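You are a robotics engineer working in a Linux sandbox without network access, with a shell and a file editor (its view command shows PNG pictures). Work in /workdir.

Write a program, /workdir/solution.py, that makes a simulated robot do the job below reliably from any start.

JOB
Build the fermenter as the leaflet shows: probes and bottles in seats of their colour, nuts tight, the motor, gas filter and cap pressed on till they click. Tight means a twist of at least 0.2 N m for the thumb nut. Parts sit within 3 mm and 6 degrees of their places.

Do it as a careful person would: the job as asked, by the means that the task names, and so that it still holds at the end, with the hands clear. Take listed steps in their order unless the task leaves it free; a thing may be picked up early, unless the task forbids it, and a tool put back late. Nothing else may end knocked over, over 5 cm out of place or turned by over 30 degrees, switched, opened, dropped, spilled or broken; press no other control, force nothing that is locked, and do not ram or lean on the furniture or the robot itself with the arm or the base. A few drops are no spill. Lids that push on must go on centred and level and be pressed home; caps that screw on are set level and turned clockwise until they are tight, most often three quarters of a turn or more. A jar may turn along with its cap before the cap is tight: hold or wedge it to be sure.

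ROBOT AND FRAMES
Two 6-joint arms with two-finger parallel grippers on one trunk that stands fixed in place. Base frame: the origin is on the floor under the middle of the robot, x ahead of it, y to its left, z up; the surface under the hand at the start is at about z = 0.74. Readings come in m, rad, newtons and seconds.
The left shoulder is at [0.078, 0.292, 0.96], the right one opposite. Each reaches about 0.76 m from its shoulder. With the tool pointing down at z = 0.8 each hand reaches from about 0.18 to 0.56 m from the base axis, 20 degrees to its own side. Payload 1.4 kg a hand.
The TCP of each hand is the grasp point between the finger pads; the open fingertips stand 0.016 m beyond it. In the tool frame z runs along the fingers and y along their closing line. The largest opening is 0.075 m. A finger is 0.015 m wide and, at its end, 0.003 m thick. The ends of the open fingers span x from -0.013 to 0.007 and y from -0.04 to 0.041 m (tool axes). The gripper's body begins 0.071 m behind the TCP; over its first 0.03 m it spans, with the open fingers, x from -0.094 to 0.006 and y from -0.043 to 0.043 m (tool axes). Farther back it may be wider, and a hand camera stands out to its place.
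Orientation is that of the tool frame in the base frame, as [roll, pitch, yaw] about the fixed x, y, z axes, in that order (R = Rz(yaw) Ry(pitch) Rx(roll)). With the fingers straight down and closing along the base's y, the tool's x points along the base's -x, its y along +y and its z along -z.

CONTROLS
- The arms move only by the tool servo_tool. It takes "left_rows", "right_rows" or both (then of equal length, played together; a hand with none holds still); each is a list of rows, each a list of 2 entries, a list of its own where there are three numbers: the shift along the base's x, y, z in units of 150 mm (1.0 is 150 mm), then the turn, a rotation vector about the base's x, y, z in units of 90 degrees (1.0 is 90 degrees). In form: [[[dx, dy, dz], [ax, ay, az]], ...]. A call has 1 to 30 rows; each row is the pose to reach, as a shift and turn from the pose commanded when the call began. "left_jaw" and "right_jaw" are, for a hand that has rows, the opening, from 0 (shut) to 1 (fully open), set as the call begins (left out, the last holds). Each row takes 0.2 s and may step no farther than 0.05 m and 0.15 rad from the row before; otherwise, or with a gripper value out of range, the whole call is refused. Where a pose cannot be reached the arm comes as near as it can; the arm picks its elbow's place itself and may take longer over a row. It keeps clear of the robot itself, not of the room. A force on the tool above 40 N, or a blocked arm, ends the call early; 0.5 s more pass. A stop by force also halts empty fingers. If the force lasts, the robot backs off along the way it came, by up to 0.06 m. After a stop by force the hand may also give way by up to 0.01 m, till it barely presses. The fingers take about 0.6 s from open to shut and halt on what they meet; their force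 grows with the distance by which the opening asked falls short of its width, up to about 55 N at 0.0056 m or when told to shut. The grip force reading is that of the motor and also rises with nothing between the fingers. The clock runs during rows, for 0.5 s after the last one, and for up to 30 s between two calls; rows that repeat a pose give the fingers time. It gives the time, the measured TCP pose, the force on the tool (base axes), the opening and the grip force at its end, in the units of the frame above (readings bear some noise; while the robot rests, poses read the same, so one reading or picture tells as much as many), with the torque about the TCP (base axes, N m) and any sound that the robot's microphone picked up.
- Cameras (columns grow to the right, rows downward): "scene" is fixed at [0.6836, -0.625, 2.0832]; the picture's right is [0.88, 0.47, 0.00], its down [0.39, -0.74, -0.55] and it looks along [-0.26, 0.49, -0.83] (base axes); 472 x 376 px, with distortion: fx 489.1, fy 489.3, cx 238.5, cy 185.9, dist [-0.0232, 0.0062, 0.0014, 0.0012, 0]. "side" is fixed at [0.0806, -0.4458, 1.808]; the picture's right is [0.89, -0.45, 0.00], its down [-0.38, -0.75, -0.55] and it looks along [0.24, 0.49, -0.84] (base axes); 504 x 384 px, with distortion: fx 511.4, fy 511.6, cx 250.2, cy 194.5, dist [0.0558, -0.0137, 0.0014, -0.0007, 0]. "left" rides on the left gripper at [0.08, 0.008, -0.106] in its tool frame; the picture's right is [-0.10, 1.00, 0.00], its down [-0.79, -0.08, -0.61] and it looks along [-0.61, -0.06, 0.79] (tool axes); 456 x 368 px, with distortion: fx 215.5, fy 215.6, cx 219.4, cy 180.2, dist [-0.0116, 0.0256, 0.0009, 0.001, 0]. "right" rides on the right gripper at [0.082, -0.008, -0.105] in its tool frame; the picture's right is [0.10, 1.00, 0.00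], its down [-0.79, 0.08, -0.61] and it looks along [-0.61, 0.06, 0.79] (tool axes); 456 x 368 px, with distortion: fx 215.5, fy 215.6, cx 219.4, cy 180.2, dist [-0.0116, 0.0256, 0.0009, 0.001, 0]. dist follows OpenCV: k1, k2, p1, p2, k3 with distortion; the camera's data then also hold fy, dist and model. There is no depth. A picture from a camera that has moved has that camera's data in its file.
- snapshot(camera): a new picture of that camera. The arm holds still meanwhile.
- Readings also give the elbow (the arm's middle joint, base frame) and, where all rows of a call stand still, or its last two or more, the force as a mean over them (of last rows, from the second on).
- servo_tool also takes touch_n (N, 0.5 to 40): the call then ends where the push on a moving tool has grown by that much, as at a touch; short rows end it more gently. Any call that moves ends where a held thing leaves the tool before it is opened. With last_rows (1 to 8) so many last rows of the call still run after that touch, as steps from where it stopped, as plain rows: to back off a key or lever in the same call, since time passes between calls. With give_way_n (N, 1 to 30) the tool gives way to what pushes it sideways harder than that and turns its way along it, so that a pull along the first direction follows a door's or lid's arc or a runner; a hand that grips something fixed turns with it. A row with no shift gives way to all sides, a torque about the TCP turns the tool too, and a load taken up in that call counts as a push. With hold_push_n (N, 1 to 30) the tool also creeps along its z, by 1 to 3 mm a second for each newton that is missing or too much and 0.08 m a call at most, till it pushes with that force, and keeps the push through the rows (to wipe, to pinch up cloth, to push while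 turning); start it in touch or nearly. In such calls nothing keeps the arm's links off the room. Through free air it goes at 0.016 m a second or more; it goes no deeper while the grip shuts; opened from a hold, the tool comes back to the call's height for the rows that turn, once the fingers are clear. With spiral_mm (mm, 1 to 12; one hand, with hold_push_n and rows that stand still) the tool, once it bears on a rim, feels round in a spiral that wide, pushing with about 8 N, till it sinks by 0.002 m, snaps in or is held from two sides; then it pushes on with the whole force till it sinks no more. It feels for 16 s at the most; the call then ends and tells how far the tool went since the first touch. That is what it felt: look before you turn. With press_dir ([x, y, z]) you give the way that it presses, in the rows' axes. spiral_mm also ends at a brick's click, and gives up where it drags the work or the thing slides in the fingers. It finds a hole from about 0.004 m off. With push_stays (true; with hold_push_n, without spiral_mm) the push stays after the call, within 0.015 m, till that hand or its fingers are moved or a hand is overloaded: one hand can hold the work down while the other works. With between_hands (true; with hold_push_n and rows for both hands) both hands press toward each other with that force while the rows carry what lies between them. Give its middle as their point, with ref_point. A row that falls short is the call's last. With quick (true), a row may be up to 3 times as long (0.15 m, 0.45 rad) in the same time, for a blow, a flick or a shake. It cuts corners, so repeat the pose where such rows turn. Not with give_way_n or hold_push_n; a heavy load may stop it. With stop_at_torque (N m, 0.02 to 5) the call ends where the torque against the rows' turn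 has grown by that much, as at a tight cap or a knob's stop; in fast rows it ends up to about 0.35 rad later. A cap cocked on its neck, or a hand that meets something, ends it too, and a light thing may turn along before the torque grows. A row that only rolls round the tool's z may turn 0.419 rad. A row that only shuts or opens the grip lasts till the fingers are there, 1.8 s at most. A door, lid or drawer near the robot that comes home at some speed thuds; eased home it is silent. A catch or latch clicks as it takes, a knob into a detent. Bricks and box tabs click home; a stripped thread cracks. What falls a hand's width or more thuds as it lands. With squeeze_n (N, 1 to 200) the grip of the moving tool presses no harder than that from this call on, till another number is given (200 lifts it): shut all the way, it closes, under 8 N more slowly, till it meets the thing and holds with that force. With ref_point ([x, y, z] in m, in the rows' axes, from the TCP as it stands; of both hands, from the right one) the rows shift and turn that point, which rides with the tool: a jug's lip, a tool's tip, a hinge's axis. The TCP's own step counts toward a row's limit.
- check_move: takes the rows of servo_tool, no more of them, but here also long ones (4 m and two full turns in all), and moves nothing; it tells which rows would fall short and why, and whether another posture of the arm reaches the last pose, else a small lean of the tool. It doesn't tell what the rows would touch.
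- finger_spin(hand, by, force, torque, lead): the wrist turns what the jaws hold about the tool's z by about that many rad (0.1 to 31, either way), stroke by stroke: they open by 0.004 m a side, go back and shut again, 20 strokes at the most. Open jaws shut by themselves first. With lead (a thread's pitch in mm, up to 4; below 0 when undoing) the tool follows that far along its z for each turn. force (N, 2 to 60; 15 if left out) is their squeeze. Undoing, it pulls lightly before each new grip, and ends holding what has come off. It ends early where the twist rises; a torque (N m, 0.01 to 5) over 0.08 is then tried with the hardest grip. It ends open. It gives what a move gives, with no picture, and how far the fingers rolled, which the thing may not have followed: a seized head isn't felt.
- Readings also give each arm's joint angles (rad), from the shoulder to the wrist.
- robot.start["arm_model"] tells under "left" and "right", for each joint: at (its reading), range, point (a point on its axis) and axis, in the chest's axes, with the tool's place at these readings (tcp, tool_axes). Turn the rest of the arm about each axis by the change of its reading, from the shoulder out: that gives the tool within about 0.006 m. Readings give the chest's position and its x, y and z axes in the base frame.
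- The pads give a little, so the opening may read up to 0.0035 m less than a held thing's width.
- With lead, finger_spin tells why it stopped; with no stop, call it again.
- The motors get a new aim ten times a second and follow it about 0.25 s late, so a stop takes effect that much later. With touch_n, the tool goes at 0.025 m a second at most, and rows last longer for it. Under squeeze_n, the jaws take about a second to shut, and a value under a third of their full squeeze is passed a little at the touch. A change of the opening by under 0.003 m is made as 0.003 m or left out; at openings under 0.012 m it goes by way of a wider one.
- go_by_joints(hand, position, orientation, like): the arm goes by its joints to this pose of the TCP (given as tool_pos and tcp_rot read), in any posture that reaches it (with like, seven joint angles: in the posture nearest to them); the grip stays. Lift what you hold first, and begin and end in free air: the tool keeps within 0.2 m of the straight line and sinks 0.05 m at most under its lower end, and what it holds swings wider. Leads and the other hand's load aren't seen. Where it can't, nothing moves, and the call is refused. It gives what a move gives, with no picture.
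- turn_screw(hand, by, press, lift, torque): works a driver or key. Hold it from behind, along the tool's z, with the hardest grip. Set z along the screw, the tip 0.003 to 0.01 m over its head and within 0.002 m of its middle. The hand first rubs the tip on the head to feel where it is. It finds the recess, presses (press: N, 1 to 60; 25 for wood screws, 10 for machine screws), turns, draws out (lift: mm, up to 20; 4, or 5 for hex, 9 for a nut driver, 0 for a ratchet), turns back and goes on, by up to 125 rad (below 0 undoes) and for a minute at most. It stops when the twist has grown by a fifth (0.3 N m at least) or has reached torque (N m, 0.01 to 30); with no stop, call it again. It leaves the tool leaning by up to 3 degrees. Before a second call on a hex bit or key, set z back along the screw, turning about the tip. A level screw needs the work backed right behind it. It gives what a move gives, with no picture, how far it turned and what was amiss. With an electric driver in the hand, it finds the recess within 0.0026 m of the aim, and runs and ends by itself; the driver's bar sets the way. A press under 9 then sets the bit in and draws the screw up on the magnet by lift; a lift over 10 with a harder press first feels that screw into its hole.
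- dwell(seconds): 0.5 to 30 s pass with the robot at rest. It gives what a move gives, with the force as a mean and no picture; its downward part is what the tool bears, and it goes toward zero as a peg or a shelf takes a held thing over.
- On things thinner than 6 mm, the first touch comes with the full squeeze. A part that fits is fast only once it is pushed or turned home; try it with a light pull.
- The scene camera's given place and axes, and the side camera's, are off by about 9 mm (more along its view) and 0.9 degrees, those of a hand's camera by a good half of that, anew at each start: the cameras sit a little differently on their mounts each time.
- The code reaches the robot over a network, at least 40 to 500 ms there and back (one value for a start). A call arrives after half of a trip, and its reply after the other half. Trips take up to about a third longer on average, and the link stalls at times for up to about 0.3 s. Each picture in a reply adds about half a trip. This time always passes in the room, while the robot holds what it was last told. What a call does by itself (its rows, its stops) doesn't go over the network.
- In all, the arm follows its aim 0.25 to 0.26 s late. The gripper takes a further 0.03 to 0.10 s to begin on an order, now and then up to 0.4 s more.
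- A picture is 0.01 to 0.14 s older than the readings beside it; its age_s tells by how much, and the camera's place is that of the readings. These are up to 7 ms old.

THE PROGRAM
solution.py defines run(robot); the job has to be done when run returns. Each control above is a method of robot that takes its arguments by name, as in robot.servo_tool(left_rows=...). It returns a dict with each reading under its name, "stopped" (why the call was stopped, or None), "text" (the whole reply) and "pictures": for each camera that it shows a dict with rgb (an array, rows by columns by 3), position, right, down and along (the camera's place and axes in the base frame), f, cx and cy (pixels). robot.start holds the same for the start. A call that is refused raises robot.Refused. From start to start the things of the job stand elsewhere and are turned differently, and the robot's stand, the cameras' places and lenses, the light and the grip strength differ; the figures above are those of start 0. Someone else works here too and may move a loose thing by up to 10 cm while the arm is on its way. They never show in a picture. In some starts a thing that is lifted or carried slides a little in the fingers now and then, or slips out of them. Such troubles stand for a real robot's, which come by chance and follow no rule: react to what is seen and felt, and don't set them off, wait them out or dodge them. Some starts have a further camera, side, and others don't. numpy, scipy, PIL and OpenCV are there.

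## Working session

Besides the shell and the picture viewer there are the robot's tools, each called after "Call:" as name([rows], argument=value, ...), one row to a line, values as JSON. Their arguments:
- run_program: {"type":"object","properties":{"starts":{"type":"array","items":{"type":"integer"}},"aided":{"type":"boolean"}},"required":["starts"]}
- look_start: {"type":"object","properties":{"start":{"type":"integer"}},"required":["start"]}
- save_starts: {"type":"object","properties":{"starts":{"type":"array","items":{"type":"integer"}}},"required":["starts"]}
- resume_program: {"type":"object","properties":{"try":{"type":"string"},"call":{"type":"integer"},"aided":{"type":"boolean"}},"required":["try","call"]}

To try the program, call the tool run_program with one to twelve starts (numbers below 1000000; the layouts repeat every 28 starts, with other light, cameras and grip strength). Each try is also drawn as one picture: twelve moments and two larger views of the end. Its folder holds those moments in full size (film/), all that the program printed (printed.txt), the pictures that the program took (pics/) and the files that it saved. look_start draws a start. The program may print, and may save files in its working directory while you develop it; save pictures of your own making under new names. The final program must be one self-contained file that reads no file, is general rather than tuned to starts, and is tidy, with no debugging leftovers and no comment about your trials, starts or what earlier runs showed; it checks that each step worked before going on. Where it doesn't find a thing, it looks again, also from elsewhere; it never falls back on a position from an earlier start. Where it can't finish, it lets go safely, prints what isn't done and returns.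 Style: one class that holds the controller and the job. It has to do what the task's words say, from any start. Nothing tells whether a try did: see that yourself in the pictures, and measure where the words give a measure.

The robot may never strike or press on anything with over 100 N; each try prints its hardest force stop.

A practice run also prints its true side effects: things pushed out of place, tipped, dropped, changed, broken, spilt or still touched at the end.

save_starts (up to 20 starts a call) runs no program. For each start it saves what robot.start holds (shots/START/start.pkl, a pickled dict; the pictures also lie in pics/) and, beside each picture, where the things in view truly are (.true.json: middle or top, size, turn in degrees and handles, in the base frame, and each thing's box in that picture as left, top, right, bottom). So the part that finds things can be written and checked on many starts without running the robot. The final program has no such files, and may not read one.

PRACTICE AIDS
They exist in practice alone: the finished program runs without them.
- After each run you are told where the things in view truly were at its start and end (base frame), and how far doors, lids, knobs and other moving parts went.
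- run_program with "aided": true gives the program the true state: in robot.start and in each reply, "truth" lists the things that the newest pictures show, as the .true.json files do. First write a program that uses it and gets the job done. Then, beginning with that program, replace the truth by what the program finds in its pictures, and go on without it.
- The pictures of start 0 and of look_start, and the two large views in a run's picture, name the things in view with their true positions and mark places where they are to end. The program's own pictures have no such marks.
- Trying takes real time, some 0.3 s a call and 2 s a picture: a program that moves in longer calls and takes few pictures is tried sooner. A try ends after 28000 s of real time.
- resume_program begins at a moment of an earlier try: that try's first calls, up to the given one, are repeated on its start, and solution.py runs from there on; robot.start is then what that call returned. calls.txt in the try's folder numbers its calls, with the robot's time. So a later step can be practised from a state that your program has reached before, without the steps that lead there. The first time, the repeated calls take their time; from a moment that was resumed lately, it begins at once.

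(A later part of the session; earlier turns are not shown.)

```bash
cd /workdir && cat src/a_head.py src/b_math.py src/c_paints.py src/f_state.py
```

```text
"""Builds the bench fermenter with two soft, imprecise arms.

Every part is known by its shape. The hand cameras fit these shapes to the edges in their
pictures; one Kalman filter turns the fits into the places of the parts, the way a part
sits in the fingers, and the errors of the arms and the cameras.
"""
import contextlib
import itertools
from types import SimpleNamespace as Record

import cv2
import numpy as np
from numpy.linalg import inv as inverse
from scipy.spatial import ConvexHull
from scipy.spatial.transform import Rotation

MM = 1e-3
DEG = np.pi / 180
TABLE_Z = 0.74
HANDS = ("left", "right")
UP = np.array([0.0, 0.0, 1.0])


# ---------------------------------------------------------------- poses (4x4, singly or stacked)

def length(vectors):
    return np.sqrt(np.square(vectors).sum(-1))


def unit(vectors):
    return vectors / np.maximum(length(vectors), 1e-12)[..., None]


def wrap(angle):
    return (angle + np.pi) % (2 * np.pi) - np.pi


def polar(radius, degrees):
    return radius * np.cos(degrees * DEG), radius * np.sin(degrees * DEG)


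def skew(v):
    return np.array([[0, -v[2], v[1]], [v[2], 0, -v[0]], [-v[1], v[0], 0]], float)


def pose(position=(0, 0, 0), turn=(0, 0, 0)):
    """A pose from a position and a rotation vector or matrix."""
    result = np.eye(4)
    result[:3, :3] = turn if np.ndim(turn) == 2 else cv2.Rodrigues(np.array(turn, float))[0]
    result[:3, 3] = position
    return result


def hinge(axis, angles, point=(0, 0, 0)):
    """The moves that turn about an axis through a point."""
    across = np.zeros((4, 4))
    across[:3, :3] = skew(axis)
    across[:3, 3] = -skew(axis) @ point
    angles = np.asarray(angles)[..., None, None]
    return np.eye(4) + np.sin(angles) * across + (1 - np.cos(angles)) * (across @ across)


def apply(frame, points):
    """Many points in one frame, or one point in many."""
    return np.asarray(points, float) @ frame[..., :3, :3].swapaxes(-1, -2) + frame[..., :3, 3]


def raised(frame, height):
    return pose(UP * height) @ frame


def is_upright(frame):
    return frame[2, 2] > 0.9


def rotation_vector(frame):
    return Rotation.from_matrix(frame[..., :3, :3]).as_rotvec()


def adjoint(frame):
    """Carries a small move (shift, turn) from a frame's own axes to those it is given in."""
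    turn = frame[:3, :3]
    return np.block([[turn, skew(frame[:3, 3]) @ turn], [np.zeros((3, 3)), turn]])


def swing(axis, start, end):
    """The angle about an axis from one direction to another."""
    return np.arctan2(np.cross(start, end) @ axis, (start * end).sum(-1) - (start @ axis) * (end @ axis))


def frame_of(node):
    """The pose in the base frame of a node, which has a parent node and a local pose."""
    return np.eye(4) if node is None else frame_of(node.parent) @ node.local


def doubt(shift, turn, frame=None):
    """The covariance of a pose that is unsure by so many mm and mrad about a frame within it."""
    spread = np.diag(np.r_[np.ones(3) * shift, np.ones(3) * turn] * 1e-3)
    if frame is not None:
        spread = adjoint(frame) @ spread
    return spread @ spread.T


# ---------------------------------------------------------------- arm geometry

JOINTS = [0, 1, 3, 4, 5, 6]
SHOULDER, ELBOW, WRIST = 1, 2, [3, 4, 5]
STIFFNESS = np.array([80.0, 80.0, 80.0, 10.0, 10.0, 10.0])
FRICTION_LAG = np.array([0.004, 0.0, 0.002, 0.014, 0.015, 0.013])
LAG_PER_LEVER = np.array([0.0, 0.05, 0.048, 0.0, 0.0, 0.0])
DROOP_PER_LEVER = np.array([0.0, 0.005, 0.012, 0.0, 0.0, 0.0])
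BACKLASH = np.array([0.0016, 0.0, 0.0, 0.0006, 0.0014, 0.001])
SAG_PER_LEVER = np.array([0.0, -0.028, 0.004, -0.082, -0.138, 0.0])
HAND_MIDDLE = (-0.044, 0.0, -0.12)


def make_chain(model, chest):
    points = np.array(model["point"])[JOINTS] + chest
    axes = unit(np.array(model["axis"])[JOINTS])
    at, (low, high) = np.array(model["at"])[JOINTS], np.array(model["range"])[JOINTS].T
    tool = pose(np.add(model["tcp"], chest), Rotation.from_matrix(np.transpose(model["tool_axes"])).as_matrix())
    wrist = points[5] + axes[5] * ((points[4] - points[5]) @ axes[5])
    bend = swing(axes[1], points[2] - points[1], points[3] - points[2])
    low[ELBOW] = at[ELBOW] - bend + 0.3
    return Record(points=points, axes=axes, at=at, low=low + 0.01, high=high - 0.01, tool=tool, wrist=wrist, bend=bend)


def link_moves(chain, joints):
    turns = (hinge(chain.axes[k], joints[..., k] - chain.at[k], chain.points[k]) for k in range(6))
    return list(itertools.accumulate(turns, np.matmul))


def forward(chain, joints):
    return link_moves(chain, joints)[-1] @ chain.tool


def joint_rates(chain, joints, point):
    """For each joint, how a turn of it shifts a point of the tool and turns the tool."""
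    moves = link_moves(chain, joints)
    spot = apply(moves[-1] @ chain.tool, point)
    axes = np.stack([move[..., :3, :3] @ axis for move, axis in zip(moves, chain.axes)], -2)
    levers = np.stack([spot - apply(move, centre) for move, centre in zip(moves, chain.points)], -2)
    return np.concatenate([np.cross(axes, levers), axes], -1)


def backward(chain, tools):
    """The joint angles for tool poses. Out of reach, the elbow comes out straight."""
    def solve(tools):
        points, axes = chain.points, chain.axes
        move = tools @ inverse(chain.tool)
        waist = swing(axes[0], chain.wrist - points[0], apply(move, chain.wrist) - points[0])
        move = hinge(axes[0], -waist, points[0]) @ move
        pitch = swing(axes[1], axes[5], move[..., :3, :3] @ axes[5])
        reach = apply(move, chain.wrist) + apply(hinge(axes[1], pitch), points[3] - chain.wrist) - points[1]
        move = hinge(axes[1], -pitch) @ move
        lean = swing(axes[4], axes[5], move[..., :3, :3] @ axes[5])
        roll = swing(axes[5], axes[4], (hinge(axes[4], -lean) @ move)[..., :3, :3] @ axes[4])
        upper, fore = length(points[2] - points[1]), length(points[3] - points[2])
        bend = np.arccos(np.clip((length(reach) ** 2 - upper ** 2 - fore ** 2) / (2 * upper * fore), -1, 1))
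        lift = swing(axes[1], points[2] - points[1], reach)
        lift = lift - np.arctan2(fore * np.sin(bend), upper + fore * np.cos(bend))
        bend = bend - chain.bend
        return wrap(chain.at + np.stack([waist, lift, bend, pitch - lift - bend, lean, roll], -1))

    rough = solve(tools)
    return rough + np.clip(rough - solve(forward(chain, rough)), -0.01, 0.01)


def joint_room(chain, joints):
    return np.minimum(joints - chain.low, chain.high - joints).min(-1)


def even_rows(chain, path, stride):
    """The joint angles, after the first of a path, that step the tool by at most a stride."""
    rows = []
    for start, end in zip(path, path[1:]):
        tools = forward(chain, np.linspace(start, end, 9))
        steps = inverse(tools[:-1]) @ tools[1:]
        longest = max(length(steps[:, :3, 3]).max(), length(rotation_vector(steps)).max() / 3)
        rows.extend(np.linspace(start, end, int(8 * longest / stride) + 2)[1:])
    return np.array(rows)


# ---------------------------------------------------------------- paints

# Colours are (log brightness, red against green, blue against yellow), in pictures scaled so that
# the table shows TABLE_RGB. For each paint: its colour facing up, facing sideways, and the spread.
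TABLE_RGB = np.array([0.33, 0.42, 0.53], np.float32)
PAINTS = {
    "unknown": ((-0.7, -0.07, 0.1), (-0.7, -0.07, 0.1), (0.7, 0.15, 0.25)),
    "void": ((-1.0, -0.1, 0.2), (-1.0, -0.1, 0.2), (0.7, 0.15, 0.25)),
    "table": ((-0.8, -0.19, 0.33), (-0.8, -0.19, 0.33), (0.3, 0.05, 0.08)),
    "paper": ((-0.5, -0.06, 0.06), (-0.6, -0.06, 0.06), (0.35, 0.05, 0.09)),
    "white": ((-0.37, -0.06, 0.06), (-0.64, -0.07, 0.09), (0.28, 0.05, 0.08)),
    "glass": ((-0.25, -0.1, 0.11), (-0.58, -0.12, 0.14), (0.22, 0.05, 0.08)),
    "steel": ((-0.6, -0.08, 0.1), (-0.9, -0.09, 0.13), (0.38, 0.05, 0.09)),
    "black": ((-1.54, -0.07, 0.1), (-1.8, -0.06, 0.08), (0.3, 0.07, 0.11)),
    "robot": ((-1.45, -0.07, 0.1), (-1.7, -0.07, 0.1), (0.35, 0.07, 0.1)),
    "hole": ((-1.6, -0.13, 0.2), (-1.6, -0.13, 0.2), (0.5, 0.12, 0.2)),
    "red": ((-1.0, 0.85, -0.52), (-1.5, 0.81, -0.46), (0.35, 0.22, 0.18)),
    "maroon": ((-1.9, 0.6, -0.35), (-2.0, 0.6, -0.35), (0.5, 0.45, 0.3)),
    "orange": ((-0.82, 0.71, -0.8), (-1.2, 0.65, -0.69), (0.3, 0.14, 0.18)),
    "yellow": ((-0.76, 0.17, -0.92), (-0.97, 0.17, -0.88), (0.3, 0.09, 0.2)),
    "gold": ((-0.95, 0.2, -0.79), (-1.45, 0.12, -0.65), (0.42, 0.11, 0.22)),
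    "beige": ((-0.6, 0.02, -0.2), (-0.95, 0.0, -0.15), (0.35, 0.06, 0.11)),
    "green": ((-1.2, -0.75, -0.11), (-1.38, -0.7, -0.12), (0.3, 0.17, 0.13)),
    "blue": ((-1.06, -0.32, 0.89), (-1.35, -0.28, 0.81), (0.3, 0.1, 0.16)),
}
PAINT = {name: number for number, name in enumerate(PAINTS)}
PAINT_TOP, PAINT_SIDE, PAINT_SPREAD = np.array(list(PAINTS.values()), np.float32).transpose(1, 0, 2)


def require(condition, complaint):
    if not condition:
        raise RuntimeError(complaint)


def cheapest(choices):
    """The choice of least cost, or None if none will do."""
    return min((choice for choice in choices if choice.cost < np.inf), key=lambda choice: choice.cost, default=None)


class Builder:
    """The controller and the job."""

    def __init__(self, robot):
        self.robot, self.troubles = robot, (RuntimeError, ValueError, robot.Refused)
        self.random = np.random.default_rng(0)
        self.nodes, self.covariance, self.views = [], np.zeros((0, 0)), []
        self.clicked, self.whim = False, 0
        self.arms = [self.add_arm(name, robot.start) for name in HANDS]
        self.read(robot.start)
        for arm in self.arms:
            arm.camera.local = inverse(forward(arm.chain, arm.joints)) @ camera_pose(robot.start["pictures"][arm.name])
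        self.things = [self.add_thing(name) for name in ("robot", "base", "rack", "leaflet")]
        self.trunk, self.base, self.rack, self.leaflet = self.things
        self.trunk.known = True
        self.attach(self.trunk, None, pose(UP * TABLE_Z), doubt((1, 1, 1), (1, 1, 2)))
        self.parts = [self.add_thing(part.name, part) for part in LEAFLET]
        self.things += self.parts

    # ------------------------------------------------------------ what is where (the Kalman filter)

    def add_node(self, parent, spread, **fields):
        node = Record(slot=slice(len(self.covariance), len(self.covariance) + 6), basis=np.eye(6), **fields)
        self.nodes.append(node)
        self.covariance = np.pad(self.covariance, (0, 6))
        self.attach(node, parent, np.eye(4), spread)
        return node

    def add_thing(self, name, part=None):
        return self.add_node(None, 0, name=name, part=part, shape=SHAPES[name], known=False, seen=False, missed=False,
                             placed=False, done=False, hunch=None, play=None, top=None, top_frame=0)

    def add_arm(self, name, start):
        """An arm is a chain of nodes, one for each kind of error, from its stand to its camera."""
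        chain = make_chain(start["arm_model"][name], start["chest position"])
        stand = self.add_node(None, doubt((8, 4, 3), (5, 14, 5), pose(chain.points[0])))
        links = self.add_node(stand, doubt(12, 45))
        flange = self.add_node(links, doubt(1.5, 6))
        tool = self.add_node(flange, WOBBLE)
        camera = self.add_node(tool, doubt((4, 4, 7), 6))
        return Record(name=name, chain=chain, stand=stand, links=links, flange=flange, tool=tool, camera=camera,
                      joints=chain.at, aim=chain.at, offsets=np.zeros(6), slack=np.zeros(6), held=None,
                      drag=np.ones((2, 6)), breakaway=None, calls_in_step=None, parked=False)

    def attach(self, node, parent, local, spread):
        """Sets a node anew, forgetting what was known of it."""
        node.parent, node.local = parent, local
        self.covariance[node.slot] = self.covariance[:, node.slot] = 0
        self.covariance[node.slot, node.slot] = spread

    def rates(self, node):
        """How the errors of all nodes move one of them."""
        rates = np.zeros((6, len(self.covariance)))
        while node:
            rates[:, node.slot] = adjoint(frame_of(node)) @ node.basis
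            node = node.parent
        return rates

    def bending(self, arm, joints):
        """How far the joints truly stand from their readings."""
        return arm.offsets + arm.slack + SAG_PER_LEVER * joint_rates(arm.chain, joints, HAND_MIDDLE)[..., 2]

    def pose_links(self, arm):
        joints = arm.joints + self.bending(arm, arm.joints)
        arm.links.local = forward(arm.chain, joints)
        rates = joint_rates(arm.chain, joints, (0, 0, 0)).reshape(6, 2, 3)
        arm.links.basis = (rates @ arm.links.local[:3, :3]).reshape(6, 6).T

    def tools_at(self, arm, joints):
        bent = joints + self.bending(arm, joints)
        return arm.stand.local @ forward(arm.chain, bent) @ arm.flange.local @ arm.tool.local

    def joints_for(self, arm, tools):
        bent = backward(arm.chain, inverse(arm.stand.local) @ tools @ inverse(arm.flange.local @ arm.tool.local))
        return bent - self.bending(arm, bent - self.bending(arm, bent))

    def read(self, reply):
        """Takes in a reply's readings. What was learnt of an arm's wobble fades as it moves."""
        self.clicked |= any(sound in str(reply.get("heard")) for sound in ("snap", "click"))
        for arm in self.arms:
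            reading = {key.removeprefix(arm.name + "_"): value for key, value in reply.items()}
            tool = pose(reading["tool_pos"], Rotation.from_euler("xyz", reading["tcp_rot"]).as_matrix())
            joints = np.array(reading["joint angles"])[JOINTS]
            joints += np.clip(backward(arm.chain, tool) - joints, -0.006, 0.006)
            moved, arm.joints = joints - arm.joints, joints
            arm.slack = np.clip(arm.slack - moved, -BACKLASH, BACKLASH)
            arm.opening, arm.force, arm.moment = reading["opening"], reading["ft_force"], reading["moment"]
            keep, wobble = np.exp(-length(moved) / 0.8), arm.tool
            wobble.local = pose(keep * wobble.local[:3, 3], keep * rotation_vector(wobble.local))
            self.covariance[wobble.slot] *= keep
            self.covariance[:, wobble.slot] *= keep
            self.covariance[wobble.slot, wobble.slot] += (1 - keep ** 2) * WOBBLE
            self.pose_links(arm)

    def scene(self, view, without=None):
        things = [(thing.shape, frame_of(thing)) for thing in self.things if thing.known and thing is not without]
        veil = [] if without is self.trunk else [(TRUNK_VEIL, frame_of(self.trunk))]
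        return things + veil + [(shape, view.camera @ view.tool) for shape in view.hand]

    def spread_in_view(self, arm, node, frame):
        """How the errors of all nodes move a node against a camera, and the covariance of that."""
        rates = adjoint(inverse(frame)) @ (self.rates(node) - self.rates(arm.camera))
        return rates, rates @ self.covariance @ rates.T

    def correct(self, rates, spread, fit):
        gain = self.covariance @ rates.T @ inverse(np.eye(6) + fit.information @ spread)
        change = gain @ fit.pull
        self.covariance -= gain @ fit.information @ (rates @ self.covariance)
        self.covariance = (self.covariance + self.covariance.T) / 2
        for node in self.nodes:
            node.local = node.local @ pose(*change[node.slot].reshape(2, 3))
        for arm in self.arms:
            arm.offsets = arm.offsets + change[arm.links.slot]
            self.pose_links(arm)

    def observe(self, arm, view, thing):
        """Fits a thing to the newest view, and corrects everything by it if it shows as it should."""
        frame, others = frame_of(thing), self.scene(view, thing)
        rates, spread = self.spread_in_view(arm, thing, frame)
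        distance = length(apply(frame, thing.shape.centre) - view.camera[:3, 3])
        spread += doubt(distance, distance / thing.shape.reach, pose(thing.shape.centre)) * 0.4
        fit = fit_shape(view, thing.shape, frame, spread, others)
        if thing.play is not None and fit.evidence > 8 and (thing is arm.held or fit.support < 0.6):
            shifted = fit_shape(view, thing.shape, frame, spread + thing.play, others)
            oddness = shifted.move @ np.linalg.solve(spread + thing.play, shifted.move)
            if shifted.support > max(fit.support + 0.02 + 1 / fit.evidence + min(0.007 * oddness, 0.1), 0.44):
                fit, spread = shifted, spread + thing.play
                self.covariance[thing.slot, thing.slot] += thing.play
        thing.seen = fit.support > 0.36 and fit.support > min(0.34 + 0.02 * fit.shift, 0.54)
        thing.missed = not thing.seen and fit.evidence > 14
        if thing.seen:
            self.correct(rates, spread, fit)
            view.camera = frame_of(arm.camera)
        return fit

    def look(self, arm):
        """Takes a picture and corrects everything by the known things in it."""
        reply = self.robot.snapshot(camera=arm.name)
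        self.read(reply)
        view = make_view(reply["pictures"][arm.name])
        view.camera, view.tool, view.arm = frame_of(arm.camera), inverse(arm.camera.local), arm
        view.hand = finger_shape(arm.opening), palm_shape(arm.opening)
        for thing in [self.base, self.rack, *self.parts]:
            thing.seen = thing.missed = False
            if thing.known and remoteness(view, thing.shape, frame_of(thing)) < 0.35:
                self.observe(arm, view, thing)
        view.spread = self.spread_in_view(arm, None, np.eye(4))[1]
        return view
```

```bash
cd /workdir && cat src/d_vision.py
```

```text
# ---------------------------------------------------------------- shapes and rays

CELL, PLAN_CELL = 2 * MM, 3 * MM
MAP_CORNER = np.array([-0.1, -0.8])
MAP_SIZE = (520, 880)
WORK_AREA = (0.15, -0.66), (0.78, 0.84)
MARGINS = np.array([0, 2, 4, 8, 16, 28]) * MM


def make_shape(lathes=(), blocks=()):
    """A shape from turned profiles (x, y, [(r, z, paint)]) and convex blocks (corners, paint),
    both in mm, with sample points along its edges."""
    bands, hulls, points, tangents, corners = [], [], [], [], []
    for x, y, profile in lathes:
        centre = np.array([x, y, 0]) * MM
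        for (r0, z0, _), (r1, z1, paint) in zip(profile, profile[1:]):
            bands.append((x * MM, y * MM, r0 * MM, z0 * MM, r1 * MM, z1 * MM, PAINT[paint]))
        for r, z in dict.fromkeys((r, z) for r, z, _ in profile if r > 0):
            count = int(np.sqrt(round(r) + 1) * 9)
            angles = np.arange(count) * 2 * np.pi / count
            ring = np.c_[np.cos(angles), np.sin(angles), 0 * angles] * r * MM
            points.append(centre + ring + UP * z * MM)
            tangents.append(np.cross(UP, ring) * 2 * np.pi / count)
    for vertices, paint in blocks:
        vertices = np.array(vertices, float) * MM
        hull = ConvexHull(vertices)
        hulls.append((np.unique(hull.equations.round(6), axis=0), PAINT[paint]))
        corners.append(vertices)
        creases = sorted(sorted(set(hull.simplices[face]) & set(hull.simplices[other]))
                         for face, others in enumerate(hull.neighbors) for other in others
                         if face < other and hull.equations[face, :3] @ hull.equations[other, :3] < 0.8)
        for a, b in vertices[creases]:
            count = int(length(b - a) / (5.03 * MM)) + 1
            points.append(a + np.outer(np.arange(count) + 0.5, b - a) / count)
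            tangents.append(np.tile((b - a) / count, (count, 1)))
    cloud = np.vstack(points + corners)
    centre = (cloud.min(0) + cloud.max(0)) / 2
    skin = np.vstack([cloud[::4], cloud[::4] * (1, 1, 0)]) if cloud[:, 2].min() > 10 * MM else cloud[::3]
    return Record(bands=np.array(bands).reshape(-1, 7), hulls=hulls, points=np.vstack(points), skin=skin,
                  tangents=np.vstack(tangents), centre=centre, reach=length(cloud - centre).max(),
                  low=cloud.min(0) - MM, high=cloud.max(0) + MM, height=cloud[:, 2].max())


def box(x0, x1, y0, y1, z0, z1):
    return list(itertools.product((x0, x1), (y0, y1), (z0, z1)))


def tube(inner, outer, foot, top, paint, at=(0, 0)):
    corners = (inner, foot), (outer, foot), (outer, top), (inner, top), (inner, foot)
    return *at, [(r, z, paint) for r, z in corners]


def disc(radius, height, paint, at=(0, 0)):
    return *at, [(radius, height + 0.05, paint), (0, height + 0.05, paint)]


def stack(*levels, at=(0, 0), foot=0):
    """A solid profile from levels of (radius or a cone's two radii, top, paint)."""
    profile = [(0, foot, levels[0][2])]
    for radii, top, paint in levels:
        lower, upper = np.broadcast_to(radii, 2)
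        radius, height, below = profile[-1]
        if lower != radius:
            profile.append((lower, height, paint if lower > radius else below))
        profile.append((upper, top, paint))
    return *at, profile + [(0, *profile[-1][1:])]


def shape_edges(shape, eye):
    """Points and steps along the creases of a shape and its outlines as seen from a point."""
    points, tangents = [shape.points], [shape.tangents]
    for x, y, r0, z0, r1, z1, _ in shape.bands:
        if z1 - z0 < 1.7 * MM:
            continue
        cosine = (r0 + (r1 - r0) * (eye[2] - z0) / (z1 - z0)) / (np.hypot(eye[0] - x, eye[1] - y) + 1e-9)
        if abs(cosine) >= 1:
            continue
        count = int((z1 - z0) / (2.53 * MM)) + 1
        for side in (-1, 1):
            angle = np.arctan2(eye[1] - y, eye[0] - x) + side * np.arccos(cosine)
            c, s = np.cos(angle), np.sin(angle)
            step = np.array([(r1 - r0) * c, (r1 - r0) * s, z1 - z0]) / count
            points.append((x + r0 * c, y + r0 * s, z0) + (np.arange(count)[:, None] + 0.5) * step)
            tangents.append(np.broadcast_to(step, (count, 3)))
    return np.vstack(points), np.vstack(tangents)


def cast_shape(shape, eye, rays):
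    """Depth, paint and surface normal where rays first meet a shape (all in its frame)."""
    count = len(rays)
    depth, paint, normal = np.full(count, np.inf), np.zeros(count, int), np.zeros((count, 3))
    rows = np.arange(count)
    if len(shape.bands):
        x, y, r0, z0, r1, z1, paints = shape.bands.T
        ex, ey = eye[0] - x, eye[1] - y
        dx, dy, dz = rays[:, :1], rays[:, 1:2], rays[:, 2:]
        flat = z0 == z1
        slope = (r1 - r0) / np.where(flat, 1, z1 - z0)
        r_eye = r0 + slope * (eye[2] - z0)
        dd, de, ee = dx * dx + dy * dy, dx * ex + dy * ey, ex * ex + ey * ey
        a, b = dd - (slope * dz) ** 2, de - r_eye * slope * dz
        t = (-b - np.sign(z1 - z0) * np.sqrt(b * b - a * (ee - r_eye ** 2))) / a
        t = np.where(flat, (z0 - eye[2]) / dz, t)
        z, rr = eye[2] + t * dz, (dd * t + 2 * de) * t + ee
        within = np.where(flat, (rr - r0 * r0) * (rr - r1 * r1), (z - z0) * (z - z1)) <= 0
        t = np.where(within & (t > 0), t, np.inf)
        k = t.argmin(1)
        depth, paint = t[rows, k], paints[k].astype(int)
        outward = unit(np.c_[ex[k], ey[k]] + np.minimum(depth, 9)[:, None] * rays[:, :2])
        normal = unit(np.c_[outward * (z1 - z0)[k, None], (r0 - r1)[k]])
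    for planes, hull_paint in shape.hulls:
        rate = rays @ planes[:, :3].T
        t = -(planes[:, :3] @ eye + planes[:, 3]) / rate
        entry = np.where(rate < 0, t, -np.inf)
        k = entry.argmax(1)
        near = entry[rows, k]
        hit = (near > 0) & (near < np.where(rate >= 0, t, np.inf).min(1)) & (near < depth)
        depth[hit], paint[hit], normal[hit] = near[hit], hull_paint, planes[k[hit], :3]
    return depth, paint, normal


def cast(scene, camera, rays):
    """Depth, paint, normal and owner of what rays (camera axes, z = 1) meet in a scene, which
    is a list of (shape, pose)."""
    eye, rays = camera[:3, 3], rays @ camera[:3, :3].T
    with np.errstate(all="ignore"):
        depth = (TABLE_Z - eye[2]) / rays[:, 2]
        spot = eye[:2] + depth[:, None] * rays[:, :2]
        on_table = (depth > 0) & (abs(spot - (0.5, 0.1)) < (0.36, 0.8)).all(1)
        depth = np.where(on_table, depth, 9.0)
        paint = np.where(on_table, PAINT["table"], PAINT["unknown"])
        normal, owner = np.tile(UP, (len(rays), 1)), np.full(len(rays), -1)
        for index, (shape, frame) in enumerate(scene):
            local_eye, local = (eye - frame[:3, 3]) @ frame[:3, :3], rays @ frame[:3, :3]
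            t0, t1 = (shape.low - local_eye) / local, (shape.high - local_eye) / local
            near = np.flatnonzero(np.minimum(t0, t1).max(1).clip(0) < np.maximum(t0, t1).min(1))
            if len(near):
                t, p, n = cast_shape(shape, local_eye, local[near])
                first = t < depth[near] + np.where(owner[near] < 0, 0.02, 0)
                near = near[first]
                depth[near], paint[near], owner[near] = t[first], p[first], index
                normal[near] = n[first] @ frame[:3, :3].T
    return depth, paint, normal, owner


def top_view(shape, frame):
    """The map cells that a shape covers, with its height and paint in each."""
    corners = apply(frame, box(*np.c_[shape.low, shape.high].ravel()))
    (x0, y0), (x1, y1) = map_cells(corners.min(0)), map_cells(corners.max(0))
    cells = np.mgrid[x0:x1 + 1, y0:y1 + 1].reshape(2, -1).T
    eye = frame[:3, 3] + 30 * UP
    rays = np.c_[(cells * CELL + MAP_CORNER - eye[:2]) / 30, -np.ones(len(cells))]
    with np.errstate(all="ignore"):
        depth, paint, _ = cast_shape(shape, apply(inverse(frame), eye), rays @ frame[:3, :3])
    hit = np.isfinite(depth)
    return cells[hit], eye[2] - depth[hit], paint[hit]


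def map_cells(points):
    return np.clip(((points[..., :2] - MAP_CORNER) / CELL + 0.5).astype(int), 0, np.subtract(MAP_SIZE, 1))


def heights_at(relief, points):
    cells = map_cells(points)
    return relief[cells[..., 0], cells[..., 1]]


# ---------------------------------------------------------------- pictures

def project(view, points):
    return points[..., :2] / np.maximum(points[..., 2:], 1e-3) * view.focal + view.centre


def pixel_rays(view, pixels):
    return np.c_[(pixels - view.centre) / view.focal, np.ones(len(pixels))]


def in_picture(view, pixels, margin=0):
    return ((pixels >= margin) & (pixels <= view.size - 1 - margin)).all(-1)


def sample(image, pixels):
    """Image values at a two-dimensional array of pixel places."""
    return cv2.remap(image, pixels.astype(np.float32), None, cv2.INTER_LINEAR, borderMode=cv2.BORDER_REPLICATE)


def camera_pose(picture):
    axes = np.transpose([picture[key] for key in ("right", "down", "along")])
    return pose(picture["position"], Rotation.from_matrix(axes).as_matrix())


def make_view(picture):
    """An undistorted picture with its colours as (log brightness, red, blue) against the table's."""
    focal = np.array([picture["f"], picture.get("fy", picture["f"])])
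    centre = np.array([picture["cx"], picture["cy"]])
    matrix = np.array([[focal[0], 0, centre[0]], [0, focal[1], centre[1]], [0, 0, 1]])
    rgb = np.asarray(picture["rgb"], np.float32)
    size = rgb.shape[1::-1]
    maps = cv2.initUndistortRectifyMap(matrix, np.array(picture.get("dist", np.zeros(5)), float), None, matrix,
                                       size, cv2.CV_32FC1)
    rgb = cv2.GaussianBlur(cv2.remap(rgb, *maps, cv2.INTER_CUBIC, borderMode=cv2.BORDER_REPLICATE), (0, 0), 0.55)
    view = Record(focal=focal, centre=centre, matrix=matrix, size=np.array(size), camera=camera_pose(picture))
    pixels = np.mgrid[2:size[0]:4, 2:size[1]:4].reshape(2, -1).T
    logs = np.log(rgb[pixels[:, 1], pixels[:, 0]].clip(0) + 4)
    blueness = logs[:, 2] - logs[:, 0]
    usable = (abs(logs[:, 1] - logs[:, 0] - 0.53 * blueness) < 0.12) & (logs[:, 1] > 3.5) & (blueness < 0.85)
    usable &= (pixel_rays(view, pixels) @ view.camera[2, :3] < 0) | (usable.sum() < 50)
    if usable.sum() > 20:
        logs = logs[usable & (abs(blueness - np.percentile(blueness[usable], 93) + 0.04) < 0.08)]
    table = np.exp(np.median(logs, 0)) - 4
    view.rgb = (rgb * TABLE_RGB / table).clip(0).astype(np.float32)
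    red, green, blue = cv2.split(view.rgb)
    grey = (red + green + blue) / 3 + 0.04
    view.colour = cv2.merge([np.log(grey), (red - green) / grey, (blue - (red + green) / 2) / grey])
    return view


def remoteness(view, shape, frame):
    """How far off a shape is, with allowance for its size; infinite outside the picture."""
    x, y, z = middle = apply(inverse(view.camera) @ frame, shape.centre)
    return length(middle) - 2 * shape.reach if max(abs(x), 1.2 * abs(y)) < z + 1.5 * shape.reach else np.inf


def likeness(colour, mean, spread):
    return 1 / (1 + np.square(np.square((colour - mean) / spread).sum(-1) / 9))


def visible_edges(view, shape, frame, others):
    """The edge samples of a shape that show in a view, with the colours expected on their two
    sides and the rates at which a small move of the shape shifts them across the picture."""
    scene = [(shape, frame)] + others
    relative = inverse(view.camera) @ frame
    points, steps = shape_edges(shape, inverse(relative)[:3, 3])
    seen = apply(relative, points)
    pixels = project(view, seen)
    keep = np.flatnonzero(in_picture(view, pixels, 5) & (seen[:, 2] > 0.03))
    keep = keep[cast(scene, view.camera, pixel_rays(view, pixels[keep]))[0] > seen[keep, 2] - 0.7 * MM]
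    along = (project(view, apply(relative, points[keep] + 0.01 * steps[keep])) - pixels[keep]) * 100
    across = unit(along[:, ::-1] * (1, -1))
    beside = pixel_rays(view, np.vstack([pixels[keep] - 0.8 * across, pixels[keep] + 0.8 * across]))
    depth, paint, normal, owner = (np.stack(np.split(both, 2)) for both in cast(scene, view.camera, beside))
    good = (paint[0] != paint[1]) | (abs(normal[0, :, 2] - normal[1, :, 2]) > 0.6)
    good &= (depth.min(0) > seen[keep, 2] - 12 * MM) & (np.choose(depth.argmin(0), owner) == 0)
    good &= (paint != PAINT["void"]).all(0)
    keep, across, paint = keep[good], across[good], paint[:, good]
    colours = PAINT_SIDE[paint] + (PAINT_TOP[paint] - PAINT_SIDE[paint]) * normal[:, good, 2:]
    spreads = PAINT_SPREAD[paint]
    contrast = length((colours[1] - colours[0]) / np.hypot(*spreads))
    scaled = across * view.focal / seen[keep, 2:]
    gradient = np.c_[scaled, -(scaled * seen[keep, :2]).sum(1) / seen[keep, 2]] @ relative[:3, :3]
    return Record(pixels=pixels[keep], across=across, colours=colours, spreads=spreads,
                  weight=np.minimum(length(along[good]) / 4, 1) * np.clip(contrast / 2.5, 0.3, 1),
                  rates=np.c_[gradient, np.cross(points[keep], gradient)])


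def find_edges(view, edges, reach):
    """For each edge sample, the offsets and merits of the three likeliest edges within reach."""
    offsets = np.arange(-reach - 2, reach + 2.1, 0.5)
    spots = edges.pixels[:, None] + offsets[:, None] * edges.across[:, None]
    aside = edges.across[:, None, ::-1] * (0.7, -0.7)
    rgb = sample(view.rgb, spots + aside) + sample(view.rgb, spots - aside)
    colour = sample(view.colour, spots)
    brightest = colour[:, 2 * reach - 2:2 * reach + 11, 0].max(1)
    shade = min(np.median(brightest - edges.colours[..., 0].max(0)), 0)
    rise = rgb[:, 2:] - rgb[:, :-2]
    slope = np.sqrt(np.square(rise @ (0.3, 0.59, 0.11)) + 0.15 * np.square(rise).sum(-1))
    slope = slope[:, :-2] + 2 * slope[:, 1:-1] + slope[:, 2:]
    before, here, after = slope[:, 1:-3], slope[:, 2:-2], slope[:, 3:-1]
    peak = (here > before) & (here >= after)
    place = offsets[4:-4] + 0.25 * peak * (after - before) / np.maximum(2 * here - before - after, 1e-9)
    means, spreads = edges.colours[:, :, None] + (0.7 * shade, 0, 0), edges.spreads[:, :, None]
    step = means[1] - means[0]
    axis = step / np.square(spreads).sum(0)
    contrast = ((colour[:, 7:-1] - colour[:, 1:-7]) * axis).sum(-1) / ((step * axis).sum(-1) + 1e-6)
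    match = 0.15 + likeness(colour[:, :-8], means[0], spreads[0])
    match *= 0.15 + likeness(colour[:, 8:], means[1], spreads[1])
    sharp = here / (rgb[:, 4:-4].mean(-1) + 0.3)
    merit = peak * np.clip(contrast * 2, 0, 1) * np.minimum(match, 1) * np.clip((sharp - 0.04) / 0.12, 0, 1)
    best = np.argsort(-merit * np.exp(-0.5 * (offsets[4:-4] / reach) ** 2), 1)[:, :3]
    return np.take_along_axis(place, best, 1), np.take_along_axis(merit, best, 1)


def likeliest_move(edges, offsets, merits, spread):
    """The move of a shape, out of a shrinking cloud of random ones, that meets the most edges."""
    random = np.random.default_rng(0)
    some = random.permutation(len(offsets))[:200]
    rates, offsets, merits = edges.rates[some], offsets[some].T, (merits * edges.weight[:, None])[some].T
    values, vectors = np.linalg.eigh(spread)
    root = vectors * np.sqrt(values.clip(0))
    best, cloud = np.zeros((1, 6)), np.eye(6)
    for count in (600, 250, 250, 150, 150, 150):
        draws = np.vstack([np.zeros(6), best[0], random.multivariate_normal(best.mean(0), cloud, count)])
        shifts = draws @ (rates @ root).T
        tolerance = 0.8 + 0.4 * shifts.std(0).mean()
        scores = (merits / (1 + ((offsets - shifts[:, None]) / tolerance) ** 2)).max(1).sum(1)
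        best = draws[np.argsort(0.004 * np.square(draws).sum(1) - scores / edges.weight[some].sum())[:15]]
        cloud = 1.3 * np.cov(best.T) + 0.05 * cloud
    return root @ best[0]


def fit_shape(view, shape, frame, spread, others):
    """Fits a shape, whose pose is unsure by a covariance, to a view. Gives what the view says about
    the move (information, pull), how much edge should show (evidence) and the share that does."""
    move, unsure = np.zeros(6), spread
    for _ in range(4):
        edges = visible_edges(view, shape, frame @ pose(move[:3], move[3:]), others)
        if edges.weight.sum() < 3:
            return Record(move=move, evidence=0.0, support=0.0)
        rates, rows = edges.rates, np.arange(len(edges.rates))
        blur = np.sqrt(np.percentile((rates @ unsure * rates).sum(1), 90))
        offsets, merits = find_edges(view, edges, int(np.clip(2.5 * blur + 2, 3, 32)))
        step = likeliest_move(edges, offsets, merits, unsure) if blur > 1.5 else np.zeros(6)
        for tolerance in np.array([1.8, 1.2, 0.9, 0.9]) * max(1, blur / 5):
            chances = merits * np.exp(-0.5 * ((offsets - (rates @ step)[:, None]) / tolerance) ** 2)
            trust = chances.max(1) * edges.weight
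            weighted = rates.T * trust / (0.6 * tolerance) ** 2
            information, pull = weighted @ rates, weighted @ (offsets[rows, chances.argmax(1)] + rates @ move)
            step = np.linalg.solve(np.eye(6) + spread @ information, spread @ pull) - move
        move, unsure = move + step, unsure * 0.12
        if blur < 5 and abs(rates @ step).max() < 2:
            break
    return Record(move=move, information=information, pull=pull, evidence=edges.weight.sum(),
                  support=trust.sum() / edges.weight.sum(), shift=np.sqrt(np.mean((rates @ move) ** 2)))


def likely_places(views, shape, attitude, headings, taken, count):
    """The poses on the table, off the taken map cells, at which a shape's paints best match some views."""
    middle = np.array(MAP_SIZE) // 2
    cells, heights, paints = top_view(shape, pose((*(middle * CELL + MAP_CORNER), TABLE_Z)) @ attitude)
    covered = np.zeros(MAP_SIZE, np.uint8)
    covered[tuple(cells.T)] = 1
    around = np.argwhere(cv2.dilate(covered, np.ones((13, 13))) > cv2.dilate(covered, np.ones((7, 7))))
    keys = paints * 1000 + (heights / max(6 * MM, np.ptp(heights) / 5)).astype(int)
    groups = sorted((keys == key for key in np.unique(keys)), key=np.sum)[-6:]
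    layers = [(cells[group], np.median(heights[group]), paints[group][0], group.sum() ** 0.3)
              for group in groups if group.sum() > 12]
    layers.append((around, TABLE_Z, PAINT["table"], 0.4 * sum(layer[3] for layer in layers)))
    (x0, y0), (x1, y1) = WORK_AREA
    grid = np.moveaxis(np.mgrid[x0:x1:PLAN_CELL, y0:y1:PLAN_CELL], 0, -1)
    free, (rows, columns) = ~heights_at(taken, grid), grid.shape[:2]
    width = int(3 * length(cells - middle).max() * CELL / PLAN_CELL) + 3
    scores = np.zeros((len(headings), rows, columns), np.float32)
    for spots, height, paint, weight in layers:
        spots = (np.random.default_rng(0).permutation(spots)[:36] - middle) * CELL / PLAN_CELL
        plan = paint_plan(views, paint, height, free.shape)
        if paint != PAINT["table"]:
            plan -= 0.7 * cv2.blur(plan, (width, width)).clip(-0.25)
        plan = np.pad(np.float32(np.where(free, plan, -0.6) * weight / len(spots)), width)
        for score, heading in zip(scores, headings):
            for x, y in np.rint(spots @ hinge(UP, heading)[:2, :2].T).astype(int) + width:
                score += plan[x:x + rows, y:y + columns]
    best = scores.max(0)
    for _ in range(count):
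        x, y = np.unravel_index(best.argmax(), best.shape)
        yield pose((*grid[x, y], TABLE_Z), UP * headings[scores[:, x, y].argmax()]) @ attitude
        cv2.circle(best, (int(y), int(x)), 5 + width // 16, -99.0, -1)


def paint_plan(views, paint, height, size):
    """A map of the work area that tells how well the views agree that there is a paint at a height."""
    colour = 0.7 * PAINT_TOP[paint] + 0.3 * PAINT_SIDE[paint]
    scaling = np.c_[np.eye(3), -colour] / (PAINT_SPREAD[paint] * (4.5, 2.7, 2.7))[:, None]
    plane = np.array([[0, PLAN_CELL, WORK_AREA[0][0]], [PLAN_CELL, 0, WORK_AREA[0][1]], [0, 0, height], [0, 0, 1]])
    total = np.zeros((*size, 2), np.float32)
    for view in views:
        unlike = cv2.transform(np.square(cv2.transform(view.colour, scaling)), np.ones((1, 3)))
        votes = 1 / (1 + unlike * unlike) - 0.4
        warp = view.matrix @ (inverse(view.camera) @ plane)[:3]
        total += cv2.warpPerspective(cv2.merge([votes * view.open, view.open]), warp, size[::-1],
                                     flags=cv2.INTER_LINEAR | cv2.WARP_INVERSE_MAP)
    return total[..., 0] / (total[..., 1] + 0.3)


def open_table(view, scene):
    """A weight for each pixel: how closely it shows a part of the table with nothing known on it."""
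    grid = np.mgrid[1.5:view.size[0]:4, 1.5:view.size[1]:4]
    rays = pixel_rays(view, grid.reshape(2, -1).T)
    depth, _, _, owner = cast(scene, view.camera, rays)
    weight = ((owner < 0) * np.clip((0.75 - depth) / 0.4, 0, 1)).reshape(grid.shape[1:]).T
    return cv2.resize(cv2.erode(weight.astype(np.float32), np.ones((2, 2))), tuple(view.size))


def reliefs_of(tops):
    """Height maps of top views, widened by each of the margins."""
    relief = np.full(MAP_SIZE, TABLE_Z, np.float32)
    for cells, heights, _ in tops:
        np.maximum.at(relief, tuple(cells.T), heights.astype(np.float32))
    layers = [relief]
    for radius in np.rint(np.diff(MARGINS) / CELL).astype(int):
        brush = np.hypot(*np.mgrid[-radius:radius + 1, -radius:radius + 1]) < radius + 0.3
        layers.append(cv2.dilate(layers[-1], brush.astype(np.uint8)))
    return cv2.merge(layers)


def visibility(cameras, spots, relief):
    """How well each spot shows, past the hand and over a relief, from each pose of a hand camera."""
    sights = cameras[:, None, :3, 3] - spots
    x, y, z = np.moveaxis(-sights @ cameras[:, :3, :3], -1, 0)
    shown = (abs(x) < 0.92 * z) & (y < -0.2 * z) & (y > -0.76 * z)
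    which, spot = np.nonzero(shown)
    slopes = sights[which, spot] / sights[which, spot, 2:]
    for height in (0.02, 0.04, 0.06, 0.08, 0.095, 0.105, 0.13, 0.17):
        points = spots[spot] + height * slopes
        shown[which, spot] &= heights_at(relief, points) < points[:, 2]
    return shown * np.clip((0.62 - length(sights)) / 0.22, 0, 1)
```

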